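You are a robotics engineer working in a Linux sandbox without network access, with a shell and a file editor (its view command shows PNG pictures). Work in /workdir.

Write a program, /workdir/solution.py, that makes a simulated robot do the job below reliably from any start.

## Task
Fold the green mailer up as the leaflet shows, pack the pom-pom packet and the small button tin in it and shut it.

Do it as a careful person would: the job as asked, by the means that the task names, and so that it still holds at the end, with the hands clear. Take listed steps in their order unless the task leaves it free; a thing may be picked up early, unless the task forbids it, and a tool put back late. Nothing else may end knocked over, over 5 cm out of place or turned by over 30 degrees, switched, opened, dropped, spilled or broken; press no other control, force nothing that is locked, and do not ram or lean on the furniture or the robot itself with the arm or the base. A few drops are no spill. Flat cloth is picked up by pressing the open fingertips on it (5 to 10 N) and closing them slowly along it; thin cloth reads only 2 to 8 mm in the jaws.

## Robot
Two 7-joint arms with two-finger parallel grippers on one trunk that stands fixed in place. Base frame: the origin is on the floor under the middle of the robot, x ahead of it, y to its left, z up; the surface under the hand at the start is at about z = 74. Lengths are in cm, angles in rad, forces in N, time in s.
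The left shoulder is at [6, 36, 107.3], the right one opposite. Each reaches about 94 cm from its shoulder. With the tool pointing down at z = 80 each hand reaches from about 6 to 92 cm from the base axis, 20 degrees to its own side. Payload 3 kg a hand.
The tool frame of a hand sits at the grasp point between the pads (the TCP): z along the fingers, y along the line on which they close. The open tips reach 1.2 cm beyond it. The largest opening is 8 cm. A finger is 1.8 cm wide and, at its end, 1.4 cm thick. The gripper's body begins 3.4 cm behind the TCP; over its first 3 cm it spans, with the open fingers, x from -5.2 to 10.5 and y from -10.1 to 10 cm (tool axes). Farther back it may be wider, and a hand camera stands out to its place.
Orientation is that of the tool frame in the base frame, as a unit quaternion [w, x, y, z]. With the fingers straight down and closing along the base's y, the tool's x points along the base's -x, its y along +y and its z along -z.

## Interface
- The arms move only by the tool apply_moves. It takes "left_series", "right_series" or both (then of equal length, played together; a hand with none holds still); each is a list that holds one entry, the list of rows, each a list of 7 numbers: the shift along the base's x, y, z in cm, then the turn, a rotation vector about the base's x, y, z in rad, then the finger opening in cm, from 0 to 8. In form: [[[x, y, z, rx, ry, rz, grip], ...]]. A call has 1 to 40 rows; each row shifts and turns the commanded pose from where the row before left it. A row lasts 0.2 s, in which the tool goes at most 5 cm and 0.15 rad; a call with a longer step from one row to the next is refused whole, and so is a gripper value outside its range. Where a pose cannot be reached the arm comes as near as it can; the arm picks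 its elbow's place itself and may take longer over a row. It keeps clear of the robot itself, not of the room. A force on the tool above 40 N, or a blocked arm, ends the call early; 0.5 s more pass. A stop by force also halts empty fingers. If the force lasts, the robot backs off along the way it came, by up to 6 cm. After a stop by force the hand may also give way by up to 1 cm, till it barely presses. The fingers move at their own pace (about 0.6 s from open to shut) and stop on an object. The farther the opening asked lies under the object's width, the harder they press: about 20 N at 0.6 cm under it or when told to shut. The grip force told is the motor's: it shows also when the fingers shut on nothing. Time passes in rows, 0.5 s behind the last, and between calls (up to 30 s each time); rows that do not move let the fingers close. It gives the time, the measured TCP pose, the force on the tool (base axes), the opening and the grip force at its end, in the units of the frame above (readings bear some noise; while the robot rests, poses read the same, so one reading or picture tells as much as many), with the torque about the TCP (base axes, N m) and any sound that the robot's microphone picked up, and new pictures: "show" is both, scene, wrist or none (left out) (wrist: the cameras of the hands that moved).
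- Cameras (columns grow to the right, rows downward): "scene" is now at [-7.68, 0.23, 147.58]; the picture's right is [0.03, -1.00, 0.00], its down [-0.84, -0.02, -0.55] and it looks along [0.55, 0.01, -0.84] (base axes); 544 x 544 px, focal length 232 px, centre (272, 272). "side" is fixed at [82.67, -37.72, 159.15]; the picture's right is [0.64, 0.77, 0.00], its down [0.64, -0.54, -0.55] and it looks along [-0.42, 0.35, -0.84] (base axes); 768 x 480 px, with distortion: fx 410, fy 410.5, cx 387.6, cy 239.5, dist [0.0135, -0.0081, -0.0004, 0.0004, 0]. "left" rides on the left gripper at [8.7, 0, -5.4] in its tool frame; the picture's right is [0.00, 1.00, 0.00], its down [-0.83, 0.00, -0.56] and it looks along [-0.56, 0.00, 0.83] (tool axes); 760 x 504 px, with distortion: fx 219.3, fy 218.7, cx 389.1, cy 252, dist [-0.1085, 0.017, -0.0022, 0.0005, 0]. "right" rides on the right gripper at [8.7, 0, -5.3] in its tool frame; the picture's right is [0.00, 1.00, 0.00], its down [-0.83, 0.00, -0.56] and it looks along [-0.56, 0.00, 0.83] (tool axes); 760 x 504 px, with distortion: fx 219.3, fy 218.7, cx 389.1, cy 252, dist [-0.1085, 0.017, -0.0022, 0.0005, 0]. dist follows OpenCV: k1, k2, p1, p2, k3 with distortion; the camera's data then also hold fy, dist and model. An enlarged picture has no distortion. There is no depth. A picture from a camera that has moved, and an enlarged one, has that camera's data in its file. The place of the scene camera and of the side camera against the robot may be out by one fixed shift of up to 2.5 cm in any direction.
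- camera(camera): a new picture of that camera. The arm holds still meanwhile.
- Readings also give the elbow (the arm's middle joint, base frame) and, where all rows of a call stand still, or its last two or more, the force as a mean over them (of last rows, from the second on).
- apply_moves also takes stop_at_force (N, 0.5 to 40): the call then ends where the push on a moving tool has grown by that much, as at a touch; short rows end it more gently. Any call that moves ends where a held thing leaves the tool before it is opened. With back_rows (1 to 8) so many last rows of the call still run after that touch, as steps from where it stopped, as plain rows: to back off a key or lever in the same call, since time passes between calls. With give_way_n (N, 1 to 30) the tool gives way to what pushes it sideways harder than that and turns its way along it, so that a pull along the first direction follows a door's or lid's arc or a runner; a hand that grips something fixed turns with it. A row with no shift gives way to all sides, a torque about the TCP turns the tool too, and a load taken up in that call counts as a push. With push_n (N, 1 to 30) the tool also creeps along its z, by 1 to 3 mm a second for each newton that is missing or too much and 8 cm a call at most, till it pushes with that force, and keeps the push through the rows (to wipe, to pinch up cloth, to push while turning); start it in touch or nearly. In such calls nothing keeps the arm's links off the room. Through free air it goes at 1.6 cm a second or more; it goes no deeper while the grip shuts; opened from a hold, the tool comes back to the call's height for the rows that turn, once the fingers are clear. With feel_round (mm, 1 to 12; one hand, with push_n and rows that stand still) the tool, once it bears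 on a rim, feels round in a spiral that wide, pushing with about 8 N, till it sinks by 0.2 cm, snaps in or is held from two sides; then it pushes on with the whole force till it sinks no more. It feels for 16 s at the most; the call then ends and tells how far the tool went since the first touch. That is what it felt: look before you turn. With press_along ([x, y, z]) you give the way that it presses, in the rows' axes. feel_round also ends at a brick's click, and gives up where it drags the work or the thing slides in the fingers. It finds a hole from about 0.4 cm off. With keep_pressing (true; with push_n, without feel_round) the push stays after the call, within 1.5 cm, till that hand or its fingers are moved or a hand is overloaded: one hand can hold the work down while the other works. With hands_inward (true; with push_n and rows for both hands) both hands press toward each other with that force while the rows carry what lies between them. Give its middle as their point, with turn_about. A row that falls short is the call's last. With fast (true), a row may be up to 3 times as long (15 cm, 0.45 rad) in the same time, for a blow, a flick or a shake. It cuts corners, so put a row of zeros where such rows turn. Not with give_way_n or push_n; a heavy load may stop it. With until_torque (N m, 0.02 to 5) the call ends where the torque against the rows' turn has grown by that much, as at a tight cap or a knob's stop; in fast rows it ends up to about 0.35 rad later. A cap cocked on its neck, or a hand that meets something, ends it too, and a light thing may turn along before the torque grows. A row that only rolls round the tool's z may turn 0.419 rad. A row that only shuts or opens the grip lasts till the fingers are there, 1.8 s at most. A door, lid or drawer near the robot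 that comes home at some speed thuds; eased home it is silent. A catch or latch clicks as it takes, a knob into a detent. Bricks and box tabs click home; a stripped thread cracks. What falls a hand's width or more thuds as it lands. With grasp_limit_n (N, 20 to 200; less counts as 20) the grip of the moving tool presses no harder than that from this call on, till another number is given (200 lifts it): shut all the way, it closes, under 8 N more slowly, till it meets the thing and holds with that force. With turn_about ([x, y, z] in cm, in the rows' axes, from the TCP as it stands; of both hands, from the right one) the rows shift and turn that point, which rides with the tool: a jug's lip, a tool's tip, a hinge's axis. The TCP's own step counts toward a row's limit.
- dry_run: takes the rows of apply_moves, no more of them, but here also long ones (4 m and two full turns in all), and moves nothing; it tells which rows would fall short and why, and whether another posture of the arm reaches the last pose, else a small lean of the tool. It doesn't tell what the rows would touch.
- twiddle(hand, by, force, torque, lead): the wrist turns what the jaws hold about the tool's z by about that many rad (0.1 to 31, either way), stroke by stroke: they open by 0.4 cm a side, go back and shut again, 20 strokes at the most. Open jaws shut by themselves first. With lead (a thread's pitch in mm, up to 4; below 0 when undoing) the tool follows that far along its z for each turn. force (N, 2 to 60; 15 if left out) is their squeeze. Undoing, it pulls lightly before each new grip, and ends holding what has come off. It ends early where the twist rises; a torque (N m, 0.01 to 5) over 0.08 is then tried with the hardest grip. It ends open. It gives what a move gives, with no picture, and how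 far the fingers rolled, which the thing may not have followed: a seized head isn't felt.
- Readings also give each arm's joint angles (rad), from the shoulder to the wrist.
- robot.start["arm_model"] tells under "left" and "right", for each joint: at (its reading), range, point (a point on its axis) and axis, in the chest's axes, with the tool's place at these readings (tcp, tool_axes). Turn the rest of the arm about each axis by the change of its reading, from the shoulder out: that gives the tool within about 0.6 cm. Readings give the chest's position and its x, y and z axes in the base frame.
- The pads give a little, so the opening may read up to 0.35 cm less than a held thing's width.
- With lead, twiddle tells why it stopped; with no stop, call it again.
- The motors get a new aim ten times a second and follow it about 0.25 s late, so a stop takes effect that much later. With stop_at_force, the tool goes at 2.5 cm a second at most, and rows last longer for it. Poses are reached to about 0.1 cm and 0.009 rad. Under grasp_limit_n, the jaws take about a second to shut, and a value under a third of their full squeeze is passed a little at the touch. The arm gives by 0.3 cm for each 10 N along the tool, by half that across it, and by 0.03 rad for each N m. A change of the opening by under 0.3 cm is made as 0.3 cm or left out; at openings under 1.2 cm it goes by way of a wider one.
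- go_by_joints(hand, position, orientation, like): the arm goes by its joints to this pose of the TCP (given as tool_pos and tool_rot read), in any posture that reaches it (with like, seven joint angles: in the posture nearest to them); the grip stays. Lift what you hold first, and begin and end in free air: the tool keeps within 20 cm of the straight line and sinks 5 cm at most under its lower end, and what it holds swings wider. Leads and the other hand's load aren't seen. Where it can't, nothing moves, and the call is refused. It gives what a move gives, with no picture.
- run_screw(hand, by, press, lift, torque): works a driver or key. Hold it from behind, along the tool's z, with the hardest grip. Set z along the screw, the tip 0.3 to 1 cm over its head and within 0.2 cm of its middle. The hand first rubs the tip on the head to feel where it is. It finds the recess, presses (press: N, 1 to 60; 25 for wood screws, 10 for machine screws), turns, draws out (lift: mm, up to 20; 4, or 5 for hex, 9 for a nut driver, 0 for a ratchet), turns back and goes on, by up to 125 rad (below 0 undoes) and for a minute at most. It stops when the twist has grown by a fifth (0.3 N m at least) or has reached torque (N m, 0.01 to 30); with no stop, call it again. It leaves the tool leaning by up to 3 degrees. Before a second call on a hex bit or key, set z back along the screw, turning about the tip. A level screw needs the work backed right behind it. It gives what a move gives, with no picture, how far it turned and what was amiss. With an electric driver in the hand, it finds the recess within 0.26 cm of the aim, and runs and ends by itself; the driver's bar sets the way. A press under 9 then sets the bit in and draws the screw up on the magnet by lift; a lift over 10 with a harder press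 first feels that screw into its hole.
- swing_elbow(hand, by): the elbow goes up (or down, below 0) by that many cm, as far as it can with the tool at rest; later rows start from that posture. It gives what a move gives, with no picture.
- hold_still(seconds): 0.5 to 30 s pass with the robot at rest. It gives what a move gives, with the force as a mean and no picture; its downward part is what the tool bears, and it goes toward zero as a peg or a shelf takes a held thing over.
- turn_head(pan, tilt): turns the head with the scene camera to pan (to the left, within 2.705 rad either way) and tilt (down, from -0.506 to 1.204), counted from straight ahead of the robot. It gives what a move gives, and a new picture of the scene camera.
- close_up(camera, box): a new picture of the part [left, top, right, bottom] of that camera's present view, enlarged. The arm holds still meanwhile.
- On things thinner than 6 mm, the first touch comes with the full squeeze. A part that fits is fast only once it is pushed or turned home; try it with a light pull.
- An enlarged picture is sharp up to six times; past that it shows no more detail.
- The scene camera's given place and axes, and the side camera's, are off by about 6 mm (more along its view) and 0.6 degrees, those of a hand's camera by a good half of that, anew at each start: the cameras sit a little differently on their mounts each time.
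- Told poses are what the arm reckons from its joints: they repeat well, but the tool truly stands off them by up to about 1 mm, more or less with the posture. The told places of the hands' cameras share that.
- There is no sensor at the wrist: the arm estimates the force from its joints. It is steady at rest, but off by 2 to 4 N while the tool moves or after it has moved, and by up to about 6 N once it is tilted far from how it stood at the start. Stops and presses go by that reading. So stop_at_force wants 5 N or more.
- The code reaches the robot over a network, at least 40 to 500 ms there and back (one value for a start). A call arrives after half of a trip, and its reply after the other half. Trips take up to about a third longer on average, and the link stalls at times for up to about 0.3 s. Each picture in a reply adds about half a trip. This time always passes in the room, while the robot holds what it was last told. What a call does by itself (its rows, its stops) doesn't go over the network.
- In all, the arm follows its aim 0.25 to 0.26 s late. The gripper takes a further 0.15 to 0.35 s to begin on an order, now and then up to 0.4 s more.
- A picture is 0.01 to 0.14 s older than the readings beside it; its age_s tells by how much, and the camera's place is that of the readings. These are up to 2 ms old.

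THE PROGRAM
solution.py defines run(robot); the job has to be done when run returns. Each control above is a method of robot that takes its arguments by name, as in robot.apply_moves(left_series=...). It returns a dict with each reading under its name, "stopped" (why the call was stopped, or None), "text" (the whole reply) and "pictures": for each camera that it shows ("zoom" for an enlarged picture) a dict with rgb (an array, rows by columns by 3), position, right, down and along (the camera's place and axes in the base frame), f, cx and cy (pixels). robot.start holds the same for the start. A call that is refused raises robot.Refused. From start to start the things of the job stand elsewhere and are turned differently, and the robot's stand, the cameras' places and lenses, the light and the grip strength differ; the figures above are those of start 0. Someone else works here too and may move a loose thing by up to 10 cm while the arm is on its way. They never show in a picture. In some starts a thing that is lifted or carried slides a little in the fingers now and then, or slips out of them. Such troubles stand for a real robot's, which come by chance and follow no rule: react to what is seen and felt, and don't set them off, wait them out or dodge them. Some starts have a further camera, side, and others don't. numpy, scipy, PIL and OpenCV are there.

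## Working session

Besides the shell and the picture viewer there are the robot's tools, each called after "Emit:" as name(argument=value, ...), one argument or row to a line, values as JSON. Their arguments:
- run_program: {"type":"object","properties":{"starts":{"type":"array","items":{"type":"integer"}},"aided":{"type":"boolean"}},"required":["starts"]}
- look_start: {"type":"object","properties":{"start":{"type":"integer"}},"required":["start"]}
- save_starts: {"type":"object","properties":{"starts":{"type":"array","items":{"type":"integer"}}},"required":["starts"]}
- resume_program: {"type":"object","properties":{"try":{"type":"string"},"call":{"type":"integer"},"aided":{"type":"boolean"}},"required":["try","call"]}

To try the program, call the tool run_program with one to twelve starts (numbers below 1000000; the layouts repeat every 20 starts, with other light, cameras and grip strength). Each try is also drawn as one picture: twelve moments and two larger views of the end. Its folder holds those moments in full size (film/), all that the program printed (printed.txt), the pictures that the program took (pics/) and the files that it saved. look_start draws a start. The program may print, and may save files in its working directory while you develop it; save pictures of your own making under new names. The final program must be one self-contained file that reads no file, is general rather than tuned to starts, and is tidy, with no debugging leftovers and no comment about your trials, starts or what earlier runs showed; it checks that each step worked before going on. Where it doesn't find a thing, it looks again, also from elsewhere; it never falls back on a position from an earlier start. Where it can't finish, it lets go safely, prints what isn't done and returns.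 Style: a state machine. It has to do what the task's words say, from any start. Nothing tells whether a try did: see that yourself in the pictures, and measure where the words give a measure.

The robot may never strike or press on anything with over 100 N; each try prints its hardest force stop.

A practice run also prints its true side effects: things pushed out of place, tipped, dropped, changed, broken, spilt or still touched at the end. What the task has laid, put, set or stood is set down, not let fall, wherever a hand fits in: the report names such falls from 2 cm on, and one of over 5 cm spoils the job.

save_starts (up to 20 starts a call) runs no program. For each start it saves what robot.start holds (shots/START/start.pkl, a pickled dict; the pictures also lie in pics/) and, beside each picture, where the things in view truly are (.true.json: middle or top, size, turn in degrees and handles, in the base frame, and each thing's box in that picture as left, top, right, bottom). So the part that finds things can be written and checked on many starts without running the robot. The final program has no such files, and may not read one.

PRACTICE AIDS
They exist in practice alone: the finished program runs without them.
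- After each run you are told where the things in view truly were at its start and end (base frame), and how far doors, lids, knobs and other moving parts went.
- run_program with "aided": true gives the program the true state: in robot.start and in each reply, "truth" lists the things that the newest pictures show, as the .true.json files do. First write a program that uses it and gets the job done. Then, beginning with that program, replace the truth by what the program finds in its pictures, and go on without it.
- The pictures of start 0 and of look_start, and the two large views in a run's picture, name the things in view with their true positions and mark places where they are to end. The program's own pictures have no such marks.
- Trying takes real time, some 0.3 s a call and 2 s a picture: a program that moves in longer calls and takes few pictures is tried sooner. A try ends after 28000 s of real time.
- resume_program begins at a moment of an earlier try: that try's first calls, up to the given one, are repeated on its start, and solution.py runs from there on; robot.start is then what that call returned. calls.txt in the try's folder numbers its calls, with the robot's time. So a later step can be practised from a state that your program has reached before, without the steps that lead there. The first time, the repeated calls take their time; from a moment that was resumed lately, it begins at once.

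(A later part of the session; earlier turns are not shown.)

```bash
cd /workdir; ls; wc dev/*
```

```text
__pycache__
dev
pics
runs
shots
solution.py
start0
    7    26   613 dev/crop.py
   20    84   937 dev/dp.py
   12    42   633 dev/geo.py
   84   332  4929 dev/kin.py
  188   834 11550 dev/lib.py
    2    50   305 dev/log.sh
    2    13   104 dev/mk.sh
   90   276  5270 dev/model.py
   16    81   830 dev/opt.py
    2     7    79 dev/py
   16    65   887 dev/sheet.py
  259  1010 20124 dev/steps.py
  698  2820 46261 total
```

```bash
cd /workdir; cat dev/lib.py; cat dev/mk.sh dev/log.sh
```

```text
import numpy as np, cv2, json, time
from scipy.spatial.transform import Rotation as Rot
np.set_printoptions(precision=2, suppress=True, linewidth=160)
HANDS=('left','right')
rad=np.radians
LOG=open('log.txt' if __name__!='lib' else '/dev/stdout','w')
def print(*a): LOG.write(' '.join(map(str,a))+'\n'); LOG.flush()
def A(*a): return np.array(a,float)
def rot(axis,deg):
    a={'x':(1,0,0),'y':(0,1,0),'z':(0,0,1)}[axis] if isinstance(axis,str) else axis
    a=np.array(a,float); return Rot.from_rotvec(a/np.linalg.norm(a)*rad(deg)).as_matrix()
DOWN=np.diag([-1.,1,-1])
def qmat(q): return Rot.from_quat([q[1],q[2],q[3],q[0]]).as_matrix()
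def rvec(R): return Rot.from_matrix(R).as_rotvec()
SHORT={'left lid wing':'Lw','right lid wing':'Rw','tuck flap':'tuck','lid':'lid','back wall':'back','front wall':'front','back wall~':'back~','front wall~':'front~','left back ear':'Lbe','right back ear':'Rbe','left front ear':'Lfe','right front ear':'Rfe','left outer wall':'Lo','right outer wall':'Ro','left wall top':'Lt','right wall top':'Rt','left inner wall':'Li','right inner wall':'Ri'}
class Bot:
    def __init__(s,robot):
        s.r=robot; s.last=robot.start; s.cmd={}; s.grip={}; s.T={}; s.seen(robot.start)
        for h in HANDS: s.sync(h); s.grip[h]=float(np.clip(round(s.last[h+'_opening'],1),0,8))
    def seen(s,r):
        s.fresh={}
        for t in r.get('truth') or []: s.T[t['name']]=t; s.fresh[t['name']]=t
    def pose(s,h): return np.array(s.last[h+'_tool_pos'],float), qmat(s.last[h+'_tool_rot'])
    def sync(s,h): s.cmd[h]=s.pose(h)
    def force(s,h): return np.array(s.last[h+'_contact_force'])
    def plan(s,h,w,v,wv):
        p,R=s.cmd[h]; g=s.grip[h]; out=[]
        return out
    def go(s,left=None,right=None,v=3.0,w=0.14,tag=None,**kw):
        """each: list of (p,R,g) waypoints (None keeps)"""
        W={h:(x if isinstance(x,list) else [x]) for h,x in (('left',left),('right',right)) if x is not None}
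        n=max(len(x) for x in W.values())
        cur={h:(s.cmd[h][0],s.cmd[h][1],s.grip[h]) for h in W}
        rows={h:[] for h in W}; poses={h:[] for h in W}
        for i in range(n):
            tg={}; k=1
            for h in W:
                x=W[h][min(i,len(W[h])-1)]; x=tuple(x)+(None,)*(3-len(x))
                tg[h]=tuple(c if a is None else a for a,c in zip(x,cur[h]))
                k=max(k,int(np.ceil(np.linalg.norm(tg[h][0]-cur[h][0])/v-1e-6)),int(np.ceil(np.linalg.norm(rvec(tg[h][1]@cur[h][1].T))/w-1e-6)))
            for h in W:
                dp=(tg[h][0]-cur[h][0])/k; dr=rvec(tg[h][1]@cur[h][1].T)/k
                for j in range(k):
                    rows[h].append([*map(float,dp),*map(float,dr),float(tg[h][2])])
                    poses[h].append((cur[h][0]+dp*(j+1),Rot.from_rotvec(dr*(j+1)).as_matrix()@cur[h][1],tg[h][2]))
                cur[h]=tg[h]
        N=len(next(iter(rows.values())))
        for a in range(0,N,40):
            r=s.r.apply_moves(**{h+'_series':[rows[h][a:a+40]] for h in W},**kw); s.last=r; s.seen(r)
            for h in W:
                p,R,g=poses[h][min(a+40,N)-1]; s.cmd[h]=(p,R); s.grip[h]=g
            ex=[l for l in r['text'].split('\n') if not l.startswith(('time_s','left_','right_','chest','head','left joints','right joints','stops so far','hardest press'))]
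            if ex and not r['stopped']: print('  NOTE',tag,' / '.join(ex)[:300])
            for h in W:
                if h+' hand out of reach' in r['text']: s.sync(h)
            if r['stopped']:
                print('  STOP',tag,r['stopped'][:200])
                for h in (HANDS if 'limit' in r['stopped'] else W): s.sync(h)
                if 'left the tool' in r['stopped'] and n==1: return s.go(left,right,v,w,tag,**kw)
                break
        if tag is not None: s.rep(tag,W)
        return r
    def rep(s,tag,hs=HANDS):
        o=f"[{tag}] t={s.last['time_s']:.0f}"
        for h in hs:
            p,R=s.pose(h); e=np.degrees(np.linalg.norm(rvec(R@s.cmd[h][1].T)))
            d=p-s.cmd[h][0]; o+=f" |{h[0]} "+(f"ERR={d} {e:.0f}d " if np.linalg.norm(d)>0.25 or e>1.5 else "")+"F=%.0f,%.0f,%.0f"%tuple(s.force(h))+(f" g={s.last[h+'_opening']}/{s.last[h+'_grip_force']:.0f}N" if abs(s.last[h+'_opening']-s.grip[h])>0.12 else "")
        if s.joints:
            for h in hs: o+=f" {h[0]}q="+str([int(x) for x in np.degrees(s.last[h+'_joint angles'])]).replace(' ','')
        snd=[]
        print(o,*snd,s.angs())
    def angs(s):
        for k,e,sg in (('back wall','back ear',1),('front wall','front ear',-1)):
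            ax=[A(*s.fresh[n]['axis'])*np.sign(s.fresh[n]['axis'][2]) for n in ('green mailer left '+e,'green mailer right '+e) if n in s.fresh]
            if ax and 'green mailer '+k not in s.fresh and abs(ax[0][2])>0.5 and 'green mailer' in s.T:
                c,sn=cs(s.T['green mailer']['yaw']+90); s.fresh['green mailer '+k+'~']=s.T['green mailer '+k+'~']={'now':np.degrees(np.arctan2(ax[0][2],sg*(ax[0][0]*c+ax[0][1]*sn)))}
        m=s.fresh.get('green mailer'); o=f"|| {m['centre']} {m['yaw']:.0f} {m['tilt']} " if m else '|| '
        return o+' '.join(f"{k}={s.fresh['green mailer '+n]['now']:.0f}" for n,k in SHORT.items() if 'green mailer '+n in s.fresh and (k in s.watch if s.watch else abs(s.fresh['green mailer '+n]['now'])>0.7))
    watch=(); joints=False
    def ang(s): print(s.angs())
    def cam(s,c):
        r=s.r.camera(camera=c); s.seen(r); return r['pictures'][c]
    def wait(s,t,tag=None):
        r=s.r.hold_still(seconds=t); s.last=r; s.seen(r)
        if tag: s.rep(tag)
    def zoom(s,c,P,half,name=None):
        """half: cm at the point"""
        if not hasattr(s,'cams'): s.cams={}
        if c in('left','right') or c not in s.cams: s.cams[c]=s.cam(c)
        p=s.cams[c]; u,v=project(p,np.array([P]))[0]; h=half*p['f']/((np.array(P)-p['position'])@p['along'])
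        H,W=p['rgb'].shape[:2]; hx=h*W/H
        u=np.clip(u,hx,W-hx); v=np.clip(v,h,H-h)
        r=s.r.close_up(camera=c,box=[int(u-hx),int(v-h),int(u+hx),int(v+h)]); s.seen(r)
        return r['pictures']['zoom']
def project(p,P):
    d=np.asarray(P,float)-p['position']; z=d@p['along']; x=d@p['right']/z; y=d@p['down']/z
    if 'dist' in p:
        k1,k2,p1,p2,k3=p['dist']; r2=x*x+y*y; k=1+r2*(k1+r2*(k2+r2*k3))
        x,y=x*k+2*p1*x*y+p2*(r2+2*x*x),y*k+p1*(r2+2*y*y)+2*p2*x*y
    return np.stack([p['cx']+p['f']*x,p['cy']+p.get('fy',p['f'])*y],-1)
class Frame:
    def __init__(s,x,y,deg,z=74.0): s.o=A(x,y,z); s.R=rot('z',deg); s.deg=deg
    def p(s,*a): return s.o+s.R@np.array(a[0] if len(a)==1 else a,float)
    def loc(s,p): return s.R.T@(np.array(p)-s.o)
    def at(s,pt,R,tip=(0,0,1.2),g=None):
        """pose that puts the tool point tip at pt (frame coords), R in frame coords"""
        R=s.R@R; return (s.p(pt)-R@np.array(tip,float),R,g)
def truth_frame(b):
    m=b.T['green mailer']; P=[];Q=[]
    return Frame(m['centre'][0],m['centre'][1],m['yaw']+90)

def unproject(p,uv,z):
    uv=np.atleast_2d(np.array(uv,float)); x=(uv[:,0]-p['cx'])/p['f']; y=(uv[:,1]-p['cy'])/p.get('fy',p['f'])
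    if 'dist' in p:
        q=cv2.undistortPointsIter(np.stack([x,y],-1)[:,None],np.eye(3),np.array(p['dist'],float),None,None,(3,40,1e-7))[:,0]; x,y=q.T
    d=p['along']+x[:,None]*p['right']+y[:,None]*p['down']
    return p['position']+d*((z-p['position'][2])/d[:,2])[:,None]
def loadpic(f):
    p={k:(np.array(v) if isinstance(v,list) else v) for k,v in json.load(open(f[:-3]+'json')).items()}; p['rgb']=cv2.imread(f)[...,::-1].copy(); return p

def lowest(R,g):
    P=np.array([(x,s*(g/2+y),z) for x,z in((-.9,1.0),(.9,1.0),(-.7,1.2),(.7,1.2)) for y in(0,1.45) for s in(-1,1)]); return (P@R.T)[:,2].min()
Z=lambda d: rot('z',d)@DOWN
def cs(a): return np.cos(rad(a)),np.sin(rad(a))
PIV={'front wall':(-5.65,0),'back wall':(5.65,0),'left outer wall':(0,9.32),'right outer wall':(0,-9.32)}
def look(b,tag=None):
    b.cam('scene'); m=b.T['green mailer']; P=[(0,0)]; Q=[m['centre'][:2]]
    for k,v in PIV.items():
        if 'green mailer '+k in b.fresh: P.append(v); Q.append(b.fresh['green mailer '+k]['pivot'][:2])
    P=np.array(P,float)@A(1,0)+1j*(np.array(P,float)@A(0,1)); Q=np.array(Q)@A(1,0)+1j*(np.array(Q)@A(0,1))
    r=np.exp(1j*rad(m['yaw']+90))*6+((Q-Q.mean())*np.conj(P-P.mean())).sum(); r/=abs(r); o=Q.mean()-r*P.mean()
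    M=Frame(o.real,o.imag,np.degrees(np.angle(r)))
    if tag: print(f'<{tag}>',M.o[:2],round(M.deg,1),b.angs())
    return M
def now(b,k): return b.T['green mailer '+{v:n for n,v in SHORT.items()}[k]]['now']
def tipz(b,h,g=0):
    p,R=b.pose(h); return p[2]+lowest(R,g)
def up(w,dz): return (w[0]+A(0,0,dz),)+tuple(w[1:])
def level(b,h,w,z,g=0,n=3):
    """bring the lowest point of the fingers to height z; returns the offset needed"""
    dz=z-(w[0][2]+lowest(w[1],g))
    b.go(**{h:up(w,dz+0.3)},v=0.4); dz+=z+0.3-tipz(b,h,g); o=[]
    for i in range(n):
        b.go(**{h:up(w,dz)},v=0.1); e=z-tipz(b,h,g); o.append(round(float(e),2))
        if abs(e)<0.035: break
        dz+=e*0.8
    return dz,o
def corner_lift(b,h,M,hinge,u,L,spin,d,amax,side=0,key=None,gap=0.12,inset=1.5,holder=None):
    """hinge point, outward dir u, edge at hinge+L*u+side*v"""
    u=A(*u,0); v=np.cross(A(0,0,1),u); R=Z(spin); O=A(*hinge,0)+side*v
    tip=max([A(x,y,1.2) for x in(-.9,.9) for y in(-1.45,1.45)],key=lambda t:-(R@t)@u)
    def at(a,r,z=0): c,s=cs(a); return M.at(O+r*c*u+A(0,0,r*s+z),R,tip=tip,g=0)
    b.go(**{h:[at(0,L-inset-1.5,4),at(0,L-inset-1.5,0.9)]},v=2); b.go(**{h:at(0,L-inset-1.5,0.1)},v=0.2); zc=tipz(b,h)
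    b.go(**{h:[at(0,L-inset-1.5,1),at(0,L+0.6,1)]},v=1)
    dz,o=level(b,h,at(0,L+0.6),zc-0.3+gap)
    b.go(**{h:at(0,L,dz)},v=0.15); p,Rh=b.cmd[holder]; b.go(**{h:at(0,L-d,dz),holder:(p+0.16*M.R@u,Rh)},v=0.12); print(b.force(holder),'  zc',round(zc-74,2),'errs',o,'z',round(tipz(b,h)-zc+0.3,2),'F',b.force(h))
    o=[]
    for aa in ([2,4,6,9,12,15,18,21,24],[27,30,33,amax]):
        b.go(**{h:[at(x,L-d*np.interp(x,(0,10,25,amax),(1,1.1,1.1,0.7)),dz) for x in aa]},v=0.4); o.append((int(now(b,key)),int(b.force(h)@(M.R@u)),b.force(holder)))
    b.wait(4); b.rep('lifted '+str(o),[h])
    b.go(**{h:[at(amax*0.8,L-0.2,dz),at(amax*0.6,L+1,dz),at(amax*0.6,L+1,dz+2)],holder:(p,Rh)},v=0.6)
def lean(az,deg,spin):
    """top of the hand leans toward azimuth az by deg; the camera stands toward azimuth spin"""
    return rot((-np.sin(rad(az)),np.cos(rad(az)),0),deg)@Z(spin-180)
HAND={1:'left',-1:'right'}
def pinch_wp(M,s,z=4.4,g=None,y=6.6,x=-5.65):
    return M.at((x,s*y,z),lean(s*90,28,s*90),g=g)
def ear_wp(M,s,end,e,z=3.6,r=3.9,back=0):
    """end=+1 back ear, -1 front ear"""
    c,sn=cs(e); u=A(-end*sn,s*c,0); n=A(-end*c,-s*sn,0)
    if end>0: sp=np.interp(e,(0,20,100,150),(90,100,160,170)); R=lean(s*np.interp(e,(0,20,100,150),(90,100,140,150)),np.interp(e,(0,30,100),(42,40,27)),s*sp)
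    else: R=lean(s*100,15,s*165)
    P=np.array([(x,y,zz) for x in(-.9,.9) for y in(-1.45,1.45) for zz in(0,-1.0)])@R.T
    return M.at(A(5.65*end,8.99*s,z)+r*u-((P@n).max()+0.15+back)*n,R,g=0)
M0=Frame(0,0,0,0)
def give(R,F):
    """how far the arm yields under the force F"""
    return R@(A(0.02,0.02,0.032)*(R.T@F))
def press(b,h,w,F,n=3):
    """w: pose just touching; F: wanted force on the tool (base axes)"""
    b.go(**{h:up(w,0.8)},v=1.5); b.wait(0.5); f0=b.force(h); p=w[0]-0.75*give(w[1],F); o=[]
    b.go(**{h:[w,(p,w[1])]},v=0.2)
    for i in range(n):
        e=F-(b.force(h)-f0); o.append(b.force(h)-f0)
        if np.abs(e).max()<2: break
        p=p-0.8*give(w[1],e); b.go(**{h:(p,w[1])},v=0.15)
    print('  press',*[np.round(x) for x in o],'moved',p-w[0])
    return f0
#!/bin/bash
cd /workdir; cat dev/lib.py dev/steps.py - > solution.py; python3 -m py_compile solution.py
#!/bin/bash
d=$(ls -d /workdir/runs/* | tail -1); echo $d; cat $d/log.txt | sed 's/|| \[[^]]*\]/||/; s/out of reach, approached as far as the arm can/OOR/; s/ (the readings are from after the stop)//; s/; the commanded pose is now the measured one//' | sed -E "s/ (Lw|Rw|tuck)=-?[0-2]\b//g" | cut -c1-200
```

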